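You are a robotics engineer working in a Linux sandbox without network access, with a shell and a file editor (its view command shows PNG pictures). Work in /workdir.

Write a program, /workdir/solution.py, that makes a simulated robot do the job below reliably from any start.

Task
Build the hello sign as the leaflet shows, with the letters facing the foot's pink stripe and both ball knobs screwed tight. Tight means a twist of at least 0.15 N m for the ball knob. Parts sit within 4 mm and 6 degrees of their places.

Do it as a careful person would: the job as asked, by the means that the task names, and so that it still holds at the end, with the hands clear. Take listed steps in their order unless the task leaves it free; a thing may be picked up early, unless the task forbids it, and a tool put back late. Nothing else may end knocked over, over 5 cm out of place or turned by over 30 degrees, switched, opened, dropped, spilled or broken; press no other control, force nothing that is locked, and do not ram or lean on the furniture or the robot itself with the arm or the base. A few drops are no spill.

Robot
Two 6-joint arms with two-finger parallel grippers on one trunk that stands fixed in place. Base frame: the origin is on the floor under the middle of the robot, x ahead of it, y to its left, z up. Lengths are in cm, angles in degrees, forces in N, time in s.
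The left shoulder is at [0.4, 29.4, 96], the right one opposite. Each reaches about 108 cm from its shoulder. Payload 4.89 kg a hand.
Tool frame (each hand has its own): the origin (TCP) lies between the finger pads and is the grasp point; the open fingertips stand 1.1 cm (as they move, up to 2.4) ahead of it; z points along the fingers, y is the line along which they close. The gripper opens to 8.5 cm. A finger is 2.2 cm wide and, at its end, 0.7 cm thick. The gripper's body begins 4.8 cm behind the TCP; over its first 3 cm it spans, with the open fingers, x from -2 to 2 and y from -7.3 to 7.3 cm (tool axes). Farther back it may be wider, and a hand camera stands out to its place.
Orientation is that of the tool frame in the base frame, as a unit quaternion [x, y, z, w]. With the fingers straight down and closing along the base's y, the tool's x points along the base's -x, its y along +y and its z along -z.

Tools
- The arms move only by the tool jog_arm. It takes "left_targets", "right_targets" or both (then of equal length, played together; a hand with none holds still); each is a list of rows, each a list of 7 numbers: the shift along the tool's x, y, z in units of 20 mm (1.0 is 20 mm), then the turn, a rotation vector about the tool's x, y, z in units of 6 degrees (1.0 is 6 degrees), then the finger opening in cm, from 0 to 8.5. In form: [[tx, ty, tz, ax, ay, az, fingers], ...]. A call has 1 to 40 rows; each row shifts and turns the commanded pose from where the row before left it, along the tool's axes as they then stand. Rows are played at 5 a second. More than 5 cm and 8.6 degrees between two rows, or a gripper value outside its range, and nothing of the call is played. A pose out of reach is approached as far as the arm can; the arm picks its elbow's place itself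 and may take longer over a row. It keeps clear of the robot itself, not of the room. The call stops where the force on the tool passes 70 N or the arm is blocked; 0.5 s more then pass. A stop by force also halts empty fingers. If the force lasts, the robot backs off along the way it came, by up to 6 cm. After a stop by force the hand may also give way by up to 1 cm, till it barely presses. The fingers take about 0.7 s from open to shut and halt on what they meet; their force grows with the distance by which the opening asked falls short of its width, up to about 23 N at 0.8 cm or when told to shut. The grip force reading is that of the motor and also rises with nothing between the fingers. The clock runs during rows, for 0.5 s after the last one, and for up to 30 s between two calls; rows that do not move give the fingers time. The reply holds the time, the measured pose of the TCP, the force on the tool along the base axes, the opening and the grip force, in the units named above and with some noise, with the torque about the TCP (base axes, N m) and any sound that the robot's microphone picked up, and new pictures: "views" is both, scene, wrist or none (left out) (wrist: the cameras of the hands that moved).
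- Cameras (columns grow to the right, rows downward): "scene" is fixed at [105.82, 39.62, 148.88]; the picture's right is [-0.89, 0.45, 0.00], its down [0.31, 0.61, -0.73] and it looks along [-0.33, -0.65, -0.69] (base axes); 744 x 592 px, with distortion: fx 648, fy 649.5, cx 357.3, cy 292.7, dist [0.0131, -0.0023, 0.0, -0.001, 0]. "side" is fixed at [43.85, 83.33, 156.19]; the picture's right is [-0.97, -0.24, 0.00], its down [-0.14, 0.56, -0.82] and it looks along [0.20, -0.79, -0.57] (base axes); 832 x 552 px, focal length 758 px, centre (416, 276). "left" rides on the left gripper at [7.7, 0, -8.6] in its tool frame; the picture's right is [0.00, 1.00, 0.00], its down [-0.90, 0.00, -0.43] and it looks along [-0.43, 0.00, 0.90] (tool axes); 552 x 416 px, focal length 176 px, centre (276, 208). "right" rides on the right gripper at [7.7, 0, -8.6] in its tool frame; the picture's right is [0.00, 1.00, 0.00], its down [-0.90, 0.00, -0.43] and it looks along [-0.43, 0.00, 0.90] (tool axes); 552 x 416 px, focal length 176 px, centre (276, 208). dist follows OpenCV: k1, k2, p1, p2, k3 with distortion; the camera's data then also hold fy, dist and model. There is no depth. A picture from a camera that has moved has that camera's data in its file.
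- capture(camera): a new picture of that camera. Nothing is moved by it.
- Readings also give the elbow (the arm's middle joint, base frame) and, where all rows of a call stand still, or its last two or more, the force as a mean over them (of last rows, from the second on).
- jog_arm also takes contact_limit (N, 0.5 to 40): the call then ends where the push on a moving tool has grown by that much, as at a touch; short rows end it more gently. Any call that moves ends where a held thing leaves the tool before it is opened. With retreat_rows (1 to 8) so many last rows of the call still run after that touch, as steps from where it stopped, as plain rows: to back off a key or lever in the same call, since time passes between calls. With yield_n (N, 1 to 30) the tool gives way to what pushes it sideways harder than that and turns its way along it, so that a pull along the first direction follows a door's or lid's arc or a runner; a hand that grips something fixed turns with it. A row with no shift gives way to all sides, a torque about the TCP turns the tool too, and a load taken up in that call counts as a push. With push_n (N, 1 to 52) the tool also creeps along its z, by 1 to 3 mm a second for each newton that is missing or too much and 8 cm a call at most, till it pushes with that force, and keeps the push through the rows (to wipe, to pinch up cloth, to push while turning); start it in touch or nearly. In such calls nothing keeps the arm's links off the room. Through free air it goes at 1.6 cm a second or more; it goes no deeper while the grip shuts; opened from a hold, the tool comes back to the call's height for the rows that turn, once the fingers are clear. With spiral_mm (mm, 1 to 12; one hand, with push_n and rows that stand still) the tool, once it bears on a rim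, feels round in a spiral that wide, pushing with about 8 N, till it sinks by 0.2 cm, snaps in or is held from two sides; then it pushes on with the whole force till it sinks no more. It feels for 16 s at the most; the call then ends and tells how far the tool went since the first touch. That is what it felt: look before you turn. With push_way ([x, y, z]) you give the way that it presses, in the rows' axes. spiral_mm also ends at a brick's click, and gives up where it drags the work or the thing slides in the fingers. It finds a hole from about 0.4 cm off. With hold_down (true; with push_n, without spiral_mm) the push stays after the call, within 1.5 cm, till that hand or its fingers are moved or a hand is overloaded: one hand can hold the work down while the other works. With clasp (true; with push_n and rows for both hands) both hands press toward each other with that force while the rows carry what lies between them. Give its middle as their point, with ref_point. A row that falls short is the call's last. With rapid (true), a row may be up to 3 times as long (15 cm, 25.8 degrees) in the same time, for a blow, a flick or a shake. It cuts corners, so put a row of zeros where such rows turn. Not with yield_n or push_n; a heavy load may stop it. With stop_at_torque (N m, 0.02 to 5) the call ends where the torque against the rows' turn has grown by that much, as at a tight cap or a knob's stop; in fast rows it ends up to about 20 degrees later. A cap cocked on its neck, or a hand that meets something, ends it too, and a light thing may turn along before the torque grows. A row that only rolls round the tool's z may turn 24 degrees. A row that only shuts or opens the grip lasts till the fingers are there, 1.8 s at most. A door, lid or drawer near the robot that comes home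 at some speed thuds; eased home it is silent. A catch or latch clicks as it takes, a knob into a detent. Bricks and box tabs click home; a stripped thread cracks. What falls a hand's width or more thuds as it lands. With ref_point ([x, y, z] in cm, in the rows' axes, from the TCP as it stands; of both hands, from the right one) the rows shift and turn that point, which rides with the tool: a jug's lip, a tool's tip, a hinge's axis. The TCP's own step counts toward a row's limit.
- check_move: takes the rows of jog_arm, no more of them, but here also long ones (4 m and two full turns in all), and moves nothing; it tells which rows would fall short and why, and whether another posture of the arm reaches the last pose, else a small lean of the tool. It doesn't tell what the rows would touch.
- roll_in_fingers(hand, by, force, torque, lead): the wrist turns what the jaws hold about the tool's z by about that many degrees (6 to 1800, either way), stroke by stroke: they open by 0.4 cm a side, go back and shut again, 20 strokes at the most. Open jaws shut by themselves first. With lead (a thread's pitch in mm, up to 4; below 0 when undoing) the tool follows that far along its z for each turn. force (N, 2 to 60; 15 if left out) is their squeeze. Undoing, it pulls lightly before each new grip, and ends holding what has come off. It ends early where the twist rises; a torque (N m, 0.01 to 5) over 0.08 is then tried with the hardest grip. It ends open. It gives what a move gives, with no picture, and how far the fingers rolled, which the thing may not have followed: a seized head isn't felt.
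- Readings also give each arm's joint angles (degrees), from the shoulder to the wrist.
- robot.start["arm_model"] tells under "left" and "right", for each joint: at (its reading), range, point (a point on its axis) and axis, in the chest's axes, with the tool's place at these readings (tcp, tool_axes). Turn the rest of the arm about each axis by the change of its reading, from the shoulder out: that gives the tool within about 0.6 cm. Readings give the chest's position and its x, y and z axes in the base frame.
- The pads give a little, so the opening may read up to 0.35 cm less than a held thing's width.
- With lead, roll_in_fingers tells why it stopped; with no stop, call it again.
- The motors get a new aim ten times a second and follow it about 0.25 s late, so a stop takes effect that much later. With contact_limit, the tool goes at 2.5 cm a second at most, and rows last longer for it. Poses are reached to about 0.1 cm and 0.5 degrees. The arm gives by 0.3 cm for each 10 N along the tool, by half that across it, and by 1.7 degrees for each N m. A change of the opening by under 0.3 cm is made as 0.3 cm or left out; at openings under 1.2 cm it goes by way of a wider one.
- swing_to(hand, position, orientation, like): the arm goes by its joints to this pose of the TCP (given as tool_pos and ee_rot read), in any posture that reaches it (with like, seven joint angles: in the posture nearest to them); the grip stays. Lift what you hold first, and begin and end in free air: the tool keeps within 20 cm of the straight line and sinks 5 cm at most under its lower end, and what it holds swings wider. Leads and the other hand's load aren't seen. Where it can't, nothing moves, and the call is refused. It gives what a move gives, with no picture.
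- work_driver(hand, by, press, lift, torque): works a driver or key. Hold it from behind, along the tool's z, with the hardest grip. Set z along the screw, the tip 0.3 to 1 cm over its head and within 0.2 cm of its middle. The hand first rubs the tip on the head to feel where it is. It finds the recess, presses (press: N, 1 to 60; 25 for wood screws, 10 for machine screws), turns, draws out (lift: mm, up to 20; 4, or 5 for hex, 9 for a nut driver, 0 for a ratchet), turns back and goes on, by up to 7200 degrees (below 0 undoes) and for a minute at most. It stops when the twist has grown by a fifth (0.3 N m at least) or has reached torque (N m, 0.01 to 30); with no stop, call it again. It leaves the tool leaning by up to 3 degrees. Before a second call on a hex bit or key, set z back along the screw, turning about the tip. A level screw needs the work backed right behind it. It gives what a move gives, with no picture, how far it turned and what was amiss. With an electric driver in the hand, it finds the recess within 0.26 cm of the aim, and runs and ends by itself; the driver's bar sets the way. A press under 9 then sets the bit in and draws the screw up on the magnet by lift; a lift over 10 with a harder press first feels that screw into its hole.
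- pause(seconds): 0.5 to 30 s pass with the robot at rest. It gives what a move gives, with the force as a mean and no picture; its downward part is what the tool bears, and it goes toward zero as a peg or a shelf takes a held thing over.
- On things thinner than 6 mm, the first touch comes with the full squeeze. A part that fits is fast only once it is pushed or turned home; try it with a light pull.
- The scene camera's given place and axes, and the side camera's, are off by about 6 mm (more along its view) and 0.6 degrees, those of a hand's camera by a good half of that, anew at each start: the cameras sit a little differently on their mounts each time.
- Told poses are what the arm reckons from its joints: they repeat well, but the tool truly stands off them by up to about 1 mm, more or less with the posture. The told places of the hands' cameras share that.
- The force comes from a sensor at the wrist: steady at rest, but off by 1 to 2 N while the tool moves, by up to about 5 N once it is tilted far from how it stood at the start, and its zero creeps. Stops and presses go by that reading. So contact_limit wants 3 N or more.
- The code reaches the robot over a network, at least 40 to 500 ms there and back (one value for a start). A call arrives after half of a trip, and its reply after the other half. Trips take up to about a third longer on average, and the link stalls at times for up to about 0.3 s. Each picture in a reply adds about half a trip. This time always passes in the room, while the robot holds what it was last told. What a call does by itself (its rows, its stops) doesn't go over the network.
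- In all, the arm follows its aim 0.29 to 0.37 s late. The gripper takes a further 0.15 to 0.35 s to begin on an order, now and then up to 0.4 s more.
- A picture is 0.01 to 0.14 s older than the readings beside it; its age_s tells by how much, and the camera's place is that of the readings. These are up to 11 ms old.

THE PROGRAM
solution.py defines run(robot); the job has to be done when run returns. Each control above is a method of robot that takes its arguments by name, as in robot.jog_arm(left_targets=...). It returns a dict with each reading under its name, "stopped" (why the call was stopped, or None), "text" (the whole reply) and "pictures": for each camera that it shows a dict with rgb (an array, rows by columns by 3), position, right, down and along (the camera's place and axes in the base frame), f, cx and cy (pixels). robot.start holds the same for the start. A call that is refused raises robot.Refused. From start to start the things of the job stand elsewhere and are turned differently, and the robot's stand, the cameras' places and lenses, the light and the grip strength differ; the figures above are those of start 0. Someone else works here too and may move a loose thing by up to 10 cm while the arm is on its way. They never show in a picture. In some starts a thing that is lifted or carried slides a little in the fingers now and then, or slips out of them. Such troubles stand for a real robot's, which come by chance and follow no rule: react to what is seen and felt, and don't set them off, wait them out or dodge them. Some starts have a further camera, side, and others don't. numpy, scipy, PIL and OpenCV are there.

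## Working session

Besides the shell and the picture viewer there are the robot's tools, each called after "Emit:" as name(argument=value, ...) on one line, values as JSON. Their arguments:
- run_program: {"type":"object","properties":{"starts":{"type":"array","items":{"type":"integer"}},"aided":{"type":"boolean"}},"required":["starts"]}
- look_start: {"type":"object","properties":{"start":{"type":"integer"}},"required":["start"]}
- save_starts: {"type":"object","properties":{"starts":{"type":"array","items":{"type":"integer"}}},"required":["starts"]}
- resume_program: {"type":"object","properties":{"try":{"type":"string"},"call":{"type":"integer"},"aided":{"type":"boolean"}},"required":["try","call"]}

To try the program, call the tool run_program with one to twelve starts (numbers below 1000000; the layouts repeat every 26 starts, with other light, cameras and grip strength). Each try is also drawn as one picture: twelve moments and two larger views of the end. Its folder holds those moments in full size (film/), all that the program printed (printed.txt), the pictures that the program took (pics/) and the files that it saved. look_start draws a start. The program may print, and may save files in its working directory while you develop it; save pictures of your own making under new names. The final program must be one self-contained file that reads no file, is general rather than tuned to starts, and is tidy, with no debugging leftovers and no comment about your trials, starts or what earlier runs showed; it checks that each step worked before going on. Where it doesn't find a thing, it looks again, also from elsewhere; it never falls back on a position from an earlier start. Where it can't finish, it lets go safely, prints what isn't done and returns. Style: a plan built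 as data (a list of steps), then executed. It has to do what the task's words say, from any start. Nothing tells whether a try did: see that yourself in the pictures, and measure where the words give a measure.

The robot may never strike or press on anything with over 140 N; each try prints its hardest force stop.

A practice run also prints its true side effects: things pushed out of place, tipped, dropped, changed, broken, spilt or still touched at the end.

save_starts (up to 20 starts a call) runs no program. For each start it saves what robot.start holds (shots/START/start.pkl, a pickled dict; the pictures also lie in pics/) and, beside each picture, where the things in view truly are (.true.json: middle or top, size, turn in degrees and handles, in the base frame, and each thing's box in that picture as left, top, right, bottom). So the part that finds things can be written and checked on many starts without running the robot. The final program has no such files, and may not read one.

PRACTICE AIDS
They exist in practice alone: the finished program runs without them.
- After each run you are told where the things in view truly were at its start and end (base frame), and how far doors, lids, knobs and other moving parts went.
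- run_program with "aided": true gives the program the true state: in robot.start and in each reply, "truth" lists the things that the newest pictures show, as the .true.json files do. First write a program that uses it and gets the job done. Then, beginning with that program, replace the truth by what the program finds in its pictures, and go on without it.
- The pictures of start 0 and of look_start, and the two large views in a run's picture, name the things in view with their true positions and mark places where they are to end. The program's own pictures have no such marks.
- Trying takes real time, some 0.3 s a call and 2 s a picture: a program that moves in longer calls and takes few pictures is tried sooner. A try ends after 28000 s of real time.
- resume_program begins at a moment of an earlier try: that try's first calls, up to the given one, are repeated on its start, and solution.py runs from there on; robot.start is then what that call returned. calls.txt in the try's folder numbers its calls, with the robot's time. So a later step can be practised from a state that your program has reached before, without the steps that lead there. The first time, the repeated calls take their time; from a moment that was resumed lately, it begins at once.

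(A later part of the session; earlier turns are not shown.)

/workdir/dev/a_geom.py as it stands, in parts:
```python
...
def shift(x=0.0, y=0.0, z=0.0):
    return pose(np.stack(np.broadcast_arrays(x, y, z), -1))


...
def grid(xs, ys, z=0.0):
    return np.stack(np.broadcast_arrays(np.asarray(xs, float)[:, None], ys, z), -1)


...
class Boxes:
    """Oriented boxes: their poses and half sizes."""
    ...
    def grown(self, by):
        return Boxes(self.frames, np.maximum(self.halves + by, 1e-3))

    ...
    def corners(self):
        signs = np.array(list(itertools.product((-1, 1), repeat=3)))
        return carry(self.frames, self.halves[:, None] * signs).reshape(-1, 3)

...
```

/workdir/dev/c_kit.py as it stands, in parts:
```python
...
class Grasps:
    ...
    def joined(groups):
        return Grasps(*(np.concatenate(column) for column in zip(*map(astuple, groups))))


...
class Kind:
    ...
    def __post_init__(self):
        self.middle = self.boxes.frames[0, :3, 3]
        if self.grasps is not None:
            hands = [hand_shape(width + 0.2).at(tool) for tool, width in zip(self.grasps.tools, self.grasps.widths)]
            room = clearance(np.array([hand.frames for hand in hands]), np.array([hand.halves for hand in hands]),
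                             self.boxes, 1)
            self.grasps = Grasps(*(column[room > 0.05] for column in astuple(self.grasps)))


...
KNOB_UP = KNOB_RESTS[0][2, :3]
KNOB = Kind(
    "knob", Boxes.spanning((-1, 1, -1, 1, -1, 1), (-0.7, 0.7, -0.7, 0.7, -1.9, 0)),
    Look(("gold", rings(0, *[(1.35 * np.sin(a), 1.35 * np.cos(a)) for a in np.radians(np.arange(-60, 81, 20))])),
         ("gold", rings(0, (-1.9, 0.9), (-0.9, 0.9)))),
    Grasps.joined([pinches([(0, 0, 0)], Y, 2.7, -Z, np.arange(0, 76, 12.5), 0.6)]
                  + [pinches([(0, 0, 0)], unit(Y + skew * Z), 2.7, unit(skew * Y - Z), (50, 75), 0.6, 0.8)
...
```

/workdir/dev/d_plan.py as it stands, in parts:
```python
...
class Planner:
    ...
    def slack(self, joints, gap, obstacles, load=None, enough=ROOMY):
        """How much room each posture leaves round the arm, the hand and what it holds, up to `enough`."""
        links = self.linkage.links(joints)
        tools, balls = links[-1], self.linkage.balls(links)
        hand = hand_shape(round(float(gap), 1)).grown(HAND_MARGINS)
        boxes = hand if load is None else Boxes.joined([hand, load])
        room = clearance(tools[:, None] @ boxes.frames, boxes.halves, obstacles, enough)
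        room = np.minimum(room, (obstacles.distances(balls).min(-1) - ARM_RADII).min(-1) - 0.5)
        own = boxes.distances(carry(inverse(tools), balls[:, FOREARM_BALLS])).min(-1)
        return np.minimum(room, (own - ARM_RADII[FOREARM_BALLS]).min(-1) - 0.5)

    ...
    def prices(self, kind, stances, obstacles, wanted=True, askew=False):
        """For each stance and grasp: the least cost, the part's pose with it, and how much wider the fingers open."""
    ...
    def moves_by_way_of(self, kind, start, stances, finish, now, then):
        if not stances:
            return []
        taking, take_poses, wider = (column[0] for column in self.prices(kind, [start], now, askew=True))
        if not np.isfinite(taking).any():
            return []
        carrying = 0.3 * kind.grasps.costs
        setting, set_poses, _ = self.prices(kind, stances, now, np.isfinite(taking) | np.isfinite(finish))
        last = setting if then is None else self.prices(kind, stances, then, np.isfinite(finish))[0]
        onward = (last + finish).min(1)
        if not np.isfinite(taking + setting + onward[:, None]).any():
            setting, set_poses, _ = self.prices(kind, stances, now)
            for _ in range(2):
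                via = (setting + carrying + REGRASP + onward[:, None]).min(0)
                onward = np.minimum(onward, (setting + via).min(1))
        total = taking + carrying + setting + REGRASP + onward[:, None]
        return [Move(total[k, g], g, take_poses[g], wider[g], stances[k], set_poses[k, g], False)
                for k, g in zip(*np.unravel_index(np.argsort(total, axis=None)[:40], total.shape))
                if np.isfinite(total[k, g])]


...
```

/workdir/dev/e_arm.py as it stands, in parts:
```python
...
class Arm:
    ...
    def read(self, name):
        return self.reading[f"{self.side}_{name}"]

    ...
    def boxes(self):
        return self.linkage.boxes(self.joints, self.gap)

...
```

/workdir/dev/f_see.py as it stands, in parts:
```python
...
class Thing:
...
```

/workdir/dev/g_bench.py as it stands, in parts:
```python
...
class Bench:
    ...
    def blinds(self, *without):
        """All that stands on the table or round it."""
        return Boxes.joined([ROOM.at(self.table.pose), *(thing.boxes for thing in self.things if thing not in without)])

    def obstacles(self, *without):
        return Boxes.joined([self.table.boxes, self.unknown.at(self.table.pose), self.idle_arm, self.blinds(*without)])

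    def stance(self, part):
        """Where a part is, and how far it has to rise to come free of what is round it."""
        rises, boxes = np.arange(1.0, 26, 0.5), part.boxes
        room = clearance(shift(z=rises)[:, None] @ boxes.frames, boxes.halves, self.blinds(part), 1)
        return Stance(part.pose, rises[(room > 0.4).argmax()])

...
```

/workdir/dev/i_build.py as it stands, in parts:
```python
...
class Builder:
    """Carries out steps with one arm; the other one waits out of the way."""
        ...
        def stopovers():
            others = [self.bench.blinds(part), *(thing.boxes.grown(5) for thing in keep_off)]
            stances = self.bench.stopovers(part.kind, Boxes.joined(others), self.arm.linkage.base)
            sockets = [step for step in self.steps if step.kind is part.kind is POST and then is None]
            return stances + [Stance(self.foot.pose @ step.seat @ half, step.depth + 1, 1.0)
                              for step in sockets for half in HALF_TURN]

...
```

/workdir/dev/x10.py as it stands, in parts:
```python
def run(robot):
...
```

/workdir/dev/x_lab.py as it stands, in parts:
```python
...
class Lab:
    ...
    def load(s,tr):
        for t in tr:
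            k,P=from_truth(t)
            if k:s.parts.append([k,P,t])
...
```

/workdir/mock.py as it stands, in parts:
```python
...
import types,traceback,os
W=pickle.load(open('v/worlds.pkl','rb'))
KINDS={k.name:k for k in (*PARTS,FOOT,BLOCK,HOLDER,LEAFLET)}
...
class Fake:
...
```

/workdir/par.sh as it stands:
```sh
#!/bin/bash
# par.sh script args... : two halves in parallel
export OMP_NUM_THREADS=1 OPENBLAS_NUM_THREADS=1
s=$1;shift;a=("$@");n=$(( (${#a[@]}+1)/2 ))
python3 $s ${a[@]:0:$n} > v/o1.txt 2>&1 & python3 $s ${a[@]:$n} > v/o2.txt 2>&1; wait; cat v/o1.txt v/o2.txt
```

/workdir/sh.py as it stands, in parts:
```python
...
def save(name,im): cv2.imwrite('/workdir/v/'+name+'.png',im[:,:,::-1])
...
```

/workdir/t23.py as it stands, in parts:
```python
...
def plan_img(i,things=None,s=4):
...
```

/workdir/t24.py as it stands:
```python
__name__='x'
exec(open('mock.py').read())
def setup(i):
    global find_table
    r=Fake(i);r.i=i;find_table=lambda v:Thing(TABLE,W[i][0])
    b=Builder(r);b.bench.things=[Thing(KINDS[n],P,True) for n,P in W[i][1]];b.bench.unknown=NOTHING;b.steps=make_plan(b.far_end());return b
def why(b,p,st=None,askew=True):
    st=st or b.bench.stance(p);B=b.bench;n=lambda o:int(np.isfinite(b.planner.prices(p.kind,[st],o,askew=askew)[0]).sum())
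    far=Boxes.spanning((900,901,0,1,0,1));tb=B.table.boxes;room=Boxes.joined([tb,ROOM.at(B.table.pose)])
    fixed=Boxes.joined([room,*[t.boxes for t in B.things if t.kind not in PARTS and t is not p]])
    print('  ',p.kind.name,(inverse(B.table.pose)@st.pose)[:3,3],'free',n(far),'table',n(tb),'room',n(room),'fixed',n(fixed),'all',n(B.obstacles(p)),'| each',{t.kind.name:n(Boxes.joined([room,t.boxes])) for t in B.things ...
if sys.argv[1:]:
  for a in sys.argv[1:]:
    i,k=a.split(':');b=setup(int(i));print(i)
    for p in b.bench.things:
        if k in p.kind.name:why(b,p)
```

```bash
cd /workdir
./par.sh t24.py 2:knob 7:knob 10:knob 12:knob 16:knob 18:knob 24:knob 13:H 17:L 14:post
```

```text
2
   knob [2.51 4.36 1.27] free 22 table 14 room 0 fixed 0 all 0 | each {}
   knob [23.95 12.78  1.37] free 20 table 17 room 4 fixed 4 all 4 | each {}
7
   knob [19.77  6.47  1.37] free 22 table 17 room 0 fixed 0 all 0 | each {}
   knob [27.56 10.98  1.37] free 6 table 5 room 2 fixed 2 all 2 | each {}
10
   knob [20.34  3.4   1.37] free 14 table 10 room 0 fixed 0 all 0 | each {}
   knob [14.35 13.91  1.37] free 20 table 17 room 15 fixed 13 all 4 | each {'red tulip': 7, 'yellow tulip': 10, 'purple tulip': 6}
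12
   knob [35.91  7.15  1.37] free 8 table 6 room 0 fixed 0 all 0 | each {}
   knob [ 4.79 10.66  1.37] free 16 table 16 room 10 fixed 6 all 0 | each {'purple tulip': 0, 'tulip block': 6}
16
   knob [ 4.59 41.16  1.27] free 20 table 14 room 14 fixed 14 all 14 | each {}
   knob [18.32  8.22  1.37] free 20 table 18 room 0 fixed 0 all 0 | each {}
18
   knob [17.21  3.55  1.37] free 22 table 17 room 0 fixed 0 all 0 | each {}
   knob [34.1  40.82  1.37] free 22 table 17 room 17 fixed 17 all 17 | each {}
24
   knob [19.24  3.39  1.37] free 8 table 7 room 0 fixed 0 all 0 | each {}
   knob [19.95 19.34  1.37] free 22 table 17 room 10 fixed 10 all 7 | each {}
13
   letter H [42.   54.63  1.9 ] free 33 table 27 room 27 fixed 0 all 0 | each {'leaflet': 0}
17
   letter L [28.4 60.2  0.6] free 22 table 18 room 18 fixed 0 all 0 | each {'letter L': 10, 'tile holder': 0}
   letter L [19.92 58.    2.9 ] free 37 table 34 room 34 fixed 25 all 25 | each {}
14
   post [36.46 39.38  1.2 ] free 56 table 30 room 30 fixed 30 all 18 | each {}
   post [34.33 36.04  1.2 ] free 96 table 60 room 33 fixed 33 all 33 | each {}
```

```bash
cd /workdir && grep -n "KNOB" dev/c_kit.py && sed -n '/^KNOB = /,/alike/p' dev/c_kit.py && python3 -c "
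exec(open('lib.py').read())
print(len(KNOB.grasps.widths),np.unique(KNOB.grasps.widths,return_counts=True),KNOB_UP)"
```

```text
197:KNOB_RESTS = (shift(z=1.35) @ turn(Y, -75), shift(z=1.9))
198:KNOB_UP = KNOB_RESTS[0][2, :3]
199:KNOB = Kind(
206:                  + [pinches([-0.3 * np.sign(across[2]) * across], across, 3.3, -KNOB_UP, (-57, -47, -35, 0, 35, 47, 57), 0.5, 8.0)
207:                     for across in turn(KNOB_UP, [30, 54, 78, 102, 126, 150])[:, :3, 1]]),
208:    alike=ANY_TURN, twins=turn(KNOB_UP, np.arange(0, 360, 30)), rests=KNOB_RESTS, lies=KNOB_RESTS)
236:PARTS = (POST, *TILES, RAIL, KNOB, HEART, *TULIPS)
KNOB = Kind(
    "knob", Boxes.spanning((-1, 1, -1, 1, -1, 1), (-0.7, 0.7, -0.7, 0.7, -1.9, 0)),
    Look(("gold", rings(0, *[(1.35 * np.sin(a), 1.35 * np.cos(a)) for a in np.radians(np.arange(-60, 81, 20))])),
         ("gold", rings(0, (-1.9, 0.9), (-0.9, 0.9)))),
    Grasps.joined([pinches([(0, 0, 0)], Y, 2.7, -Z, np.arange(0, 76, 12.5), 0.6)]
                  + [pinches([(0, 0, 0)], unit(Y + skew * Z), 2.7, unit(skew * Y - Z), (50, 75), 0.6, 0.8)
                     for skew in (-0.2, 0.2)]
                  + [pinches([-0.3 * np.sign(across[2]) * across], across, 3.3, -KNOB_UP, (-57, -47, -35, 0, 35, 47, 57), 0.5, 8.0)
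                     for across in turn(KNOB_UP, [30, 54, 78, 102, 126, 150])[:, :3, 1]]),
    alike=ANY_TURN, twins=turn(KNOB_UP, np.arange(0, 360, 30)), rests=KNOB_RESTS, lies=KNOB_RESTS)
22 (array([2.7]), array([22])) [0.97 0.   0.26]
```

```bash
cd /workdir && python3 - <<'EOF'
p='dev/c_kit.py';s=open(p).read()
s=s.replace("        if self.grasps is not None:\n            hands","        if self.grasps is not None and np.abs(self.boxes.corners()).max() > 3:    # long enough to meet the hand\n            hands")
open(p,'w').write(s)
exec(open('lib.py').read())
W=pickle.load(open('v/worlds.pkl','rb'))
def st(i,n,P):W[i]=(W[i][0],[(k,W[i][0]@P if k==n else Q) for k,Q in W[i][1]])
st(13,'leaflet',shift(40.5,27));st(17,'tile holder',shift(14.5,59))
pickle.dump(W,open('v/worlds.pkl','wb'))
EOF
timeout 579 ./par.sh mock.py 2 7 10 12 13 16 17 18 24 5| cut -c1-300
```

```text
./par.sh: line 5:  5278 Killed                     python3 $s ${a[@]:$n} > v/o2.txt 2>&1
./par.sh: line 6:  5277 Killed                     python3 $s ${a[@]:0:$n} > v/o1.txt 2>&1
```

```bash
cd /workdir && python3 - <<'EOF'
p='dev/c_kit.py';s=open(p).read()
s=s.replace("57), 0.5, 8.0)","57), 0.5, 30)")
open(p,'w').write(s)
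p='dev/d_plan.py';s=open(p).read()
s=s.replace('''        links = self.linkage.links(joints)
        tools, balls''','''        if len(joints) > 2000:
            return np.concatenate([self.slack(some, gap, obstacles, load, enough) for some in np.array_split(joints, 8)])
        links = self.linkage.links(joints)
        tools, balls''')
s=s.replace('''        setting, set_poses, _ = self.prices(kind, stances, now, np.isfinite(taking) | np.isfinite(finish))
''','''        wanted = (taking + carrying < (taking + carrying).min() + 8) | np.isfinite(finish)
        setting, set_poses, _ = self.prices(kind, stances, now, wanted)
''')
s=s.replace("setting, set_poses, _ = self.prices(kind, stances, now)\n","setting, set_poses, _ = self.prices(kind, stances, now, np.isfinite(taking) | (carrying < 2))\n")
open(p,'w').write(s)
EOF
timeout 579 ./par.sh mock.py 2 7 10 12 13 16 17 18 24 5| cut -c1-300
```

```text
2 34s calls 360 rows 2475 pics 89 post~ post post~ post O L L E H red^ rail~ rail knob~ knob knob~ knob~ knob heart yellow red purple 
7 26s calls 371 rows 2356 pics 89 foot post~ post post~ post~ post O L L E H rail knob~ knob knob~ knob red^ heart yellow red purple 
trouble: the hand cannot get at the purple tulip
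10 28s calls 358 rows 2317 pics 81 L^ post^ post~ post post~ post O~ O~ O~ O L L E~ E H rail knob~ knob red^ knob~ knob SystemExit()
12 43s calls 398 rows 2653 pics 95 post~ post post~ post O~ O L L~ L E H rail knob~ knob~ knob knob~ knob~ knob red^ purple^ heart yellow red purple 
13 31s calls 390 rows 2688 pics 93 post~ post post~ post~ post O~ O L L E H~ H rail~ rail knob~ knob knob~ knob red^ heart yellow red purple 
16 40s calls 438 rows 2755 pics 98 L^ O^ H^ post~ post post~ post O L L E H~ H~ H rail knob~ knob knob~ knob~ knob red^ purple^ heart yellow red purple 
17 29s calls 378 rows 2455 pics 89 O^ post~ post post~ post O L L~ L~ L E H rail knob~ knob knob~ knob red^ heart yellow red purple 
18 45s calls 334 rows 2312 pics 80 post post~ post O~ O L L E H rail knob~ knob knob~ knob~ knob heart yellow red purple 
trouble: the hand cannot get at the post
24 15s calls 20 rows 259 pics 9  SystemExit()
trouble: the hand cannot get at the heart
5 24s calls 207 rows 1463 pics 51 post post~ post O L L E H rail knob~ knob SystemExit()
```

```bash
cd /workdir && cat > t27.py <<'EOF'
import sys;A=sys.argv[1:];sys.argv=sys.argv[:1]
exec(open('t23.py').read());exec(open('t24.py').read().split("exec(open('mock.py').read())")[1])
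_cw=Builder.clear_way
def cw(b,part,goals,then,keep_off):
    try:return _cw(b,part,goals,then,keep_off)
    except Trouble:
        B=b.bench;P=b.planner;k=part.kind;why(b,part);now=B.obstacles(part)
        pl=P.prices(k,goals,then or now)[0].min(0);tk=P.prices(k,[B.stance(part)],now,askew=True)[0][0]
        st=B.stopovers(k,Boxes.joined([B.blinds(part),*(t.boxes.grown(5) for t in keep_off)]),b.arm.linkage.base)
        se=P.prices(k,st,now,np.isfinite(tk))[0];la=P.prices(k,st,then or now,np.isfinite(pl))[0] if np.isfinite(pl).any() else se+np.inf
        print('   aside',then is not None,'place',np.isfinite(pl).sum(),'take',np.isfinite(tk).sum(),'stops',len(st),'to',np.isfinite(se).any(1).sum(),'from',np.isfinite(la).any(1).sum(),'keep',[t.kind.name for t in keep_off])
        sh.save(f'fail{b.arm.robot.i}',plan_img(b.arm.robot.i,B.things));raise SystemExit
Builder.clear_way=cw
for i in map(int,A):
    r=Fake(i);r.i=i;find_table=lambda v:Thing(TABLE,W[i][0])
    try:run(r)
    except SystemExit:pass
    print(i,' '.join(r.log),flush=True)
EOF
./par.sh t27.py 0 24 5 10 14 && python3 -c "
import cv2,sh
sh.save('plans',sh.grid([cv2.imread(f'v/fail{i}.png')[:,:,::-1] for i in (0,24,5,10,14)],3))"
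```

```text
   purple tulip [ 6.5  22.3   0.65] free 30 table 30 room 30 fixed 30 all 26 | each {}
   aside True place 4 take 26 stops 96 to 34 from 0 keep ['heart']
0 post~ post L^ post~ post O L L E~ E H rail knob~ knob knob~ knob red^
   post [32.12 45.15  1.2 ] free 60 table 35 room 35 fixed 27 all 23 | each {}
   aside True place 22 take 23 stops 83 to 10 from 8 keep []
24 
   heart [5.52 6.48 2.05] free 36 table 36 room 32 fixed 30 all 4 | each {'red tulip': 4, 'purple tulip': 18}
   aside True place 10 take 4 stops 96 to 0 from 0 keep ['knob']
5 post post~ post O L L E H rail knob~ knob
   purple tulip [ 4.3  19.3   0.65] free 30 table 30 room 30 fixed 30 all 26 | each {}
   aside True place 0 take 26 stops 96 to 18 from 0 keep ['heart']
10 L^ post^ post~ post post~ post O~ O~ O~ O L L E~ E H rail knob~ knob red^ knob~ knob
   post [36.46 39.38  1.2 ] free 56 table 30 room 30 fixed 30 all 2 | each {'post': 7}
   aside False place 45 take 2 stops 114 to 3 from 10 keep []
14 foot L^ H^ post~ post
```

View /workdir/v/plans.png

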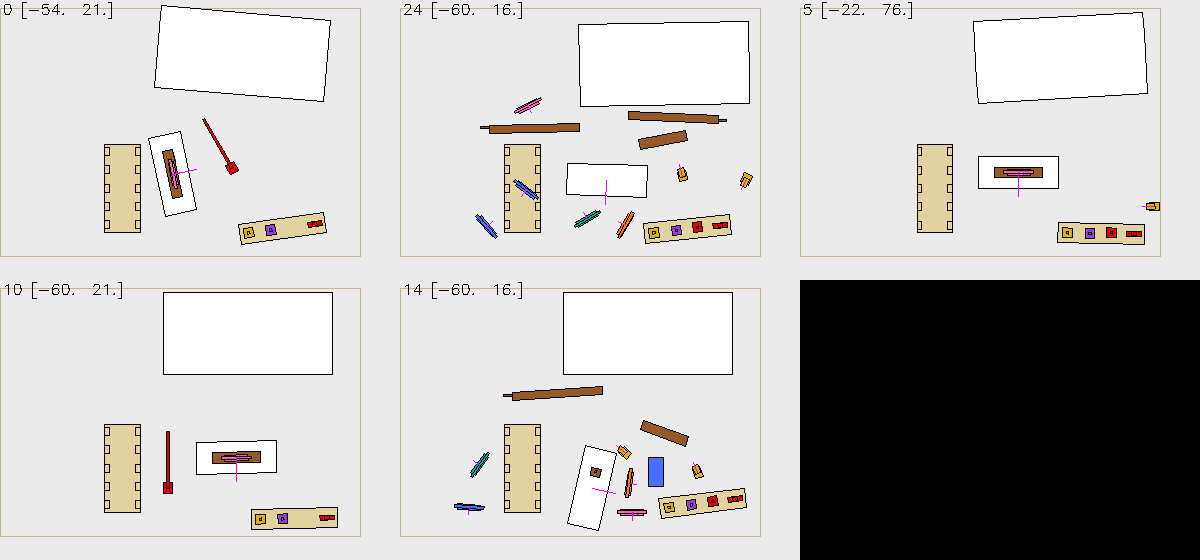

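```bash
cd /workdir && df -h . | tail -1; ls runs/026*/ runs/026*/pics | head -20; cat runs/026*/pics/*right.json | head -c 900; echo; tail -5 runs/026*/log.txt | cut -c1-400; grep -h pause runs/02*/log.txt | head -5 | cut -c1-250
```

```text
/dev/vda        252G  2.6G   79G   4% /
runs/026_start0/:
calls.txt
film
film.png
log.txt
paths.pkl
pics
printed.txt
shots.pkl
solution.py

runs/026_start0/pics:
582_right.json
582_right.png
590_right.json
590_right.png
598_right.json
598_right.png
599_scene.json
599_scene.png
{"position": [77.59, -16.26, 110.57], "right": [-0.0419, 0.9988, 0.0225], "down": [0.9006, 0.0279, 0.4339], "along": [0.4328, 0.0385, -0.9006], "f": 176.4, "cx": 276.0, "cy": 208.0, "age_s": 0.036}{"position": [62.49, -22.07, 92.67], "right": [0.9643, 0.2648, 0.0023], "down": [0.148, -0.5458, 0.8247], "along": [0.2196, -0.7949, -0.5655], "f": 176.4, "cx": 276.0, "cy": 208.0, "age_s": 0.052}{"position": [62.03, -22.66, 93.05], "right": [-0.2052, 0.9787, -0.0026], "down": [0.5555, 0.1186, 0.823], "along": [0.8059, 0.1674, -0.568], "f": 176.4, "cx": 276.0, "cy": 208.0, "age_s": 0.047}{"position": [59.75, -23.24, 93.03], "right": [-0.2057, 0.9787, -0.0051], "down": [0.5491, 0.1197, 0.8271], "along": [0.81, 0.1673, -0.5619], "f": 176.4, "cx": 276.0, "cy": 208.0, "age_s": 0.033}{"position": [75.59, -38.78, 96.45], "right": [-0.2545, 0.9671, 0.0014], "down": [0.7961, 0.2103, -0.5675], "along": 
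108 jog_arm jog<stay<grip<release<run 3 {} 1105.6 [80.54, -16.66, 102.09] [-0.8, -0.4, 0.0] 2.65 None ['hardest press of base, trunk or arm so far: 62 N', 'stops so far: 1, the hardest at 70 N']
109 jog_arm jog<line<release<run<<module> 3 {} 1107.0 [79.41, -16.94, 106.41] [-0.7, -0.4, 0.3] 2.65 None ['hardest press of base, trunk or arm so far: 62 N', 'stops so far: 1, the hardest at 70 N']
110 capture tell<run<<module><_run_code<_run_module_as_main 0 {'camera': 'scene'} None None None None None []
111 capture tell<run<<module><_run_code<_run_module_as_main 0 {'camera': 'side'} None None None None None []
112 capture cap<run<<module><_run_code<_run_module_as_main 0 {'camera': 'right'} None None None None None []
```

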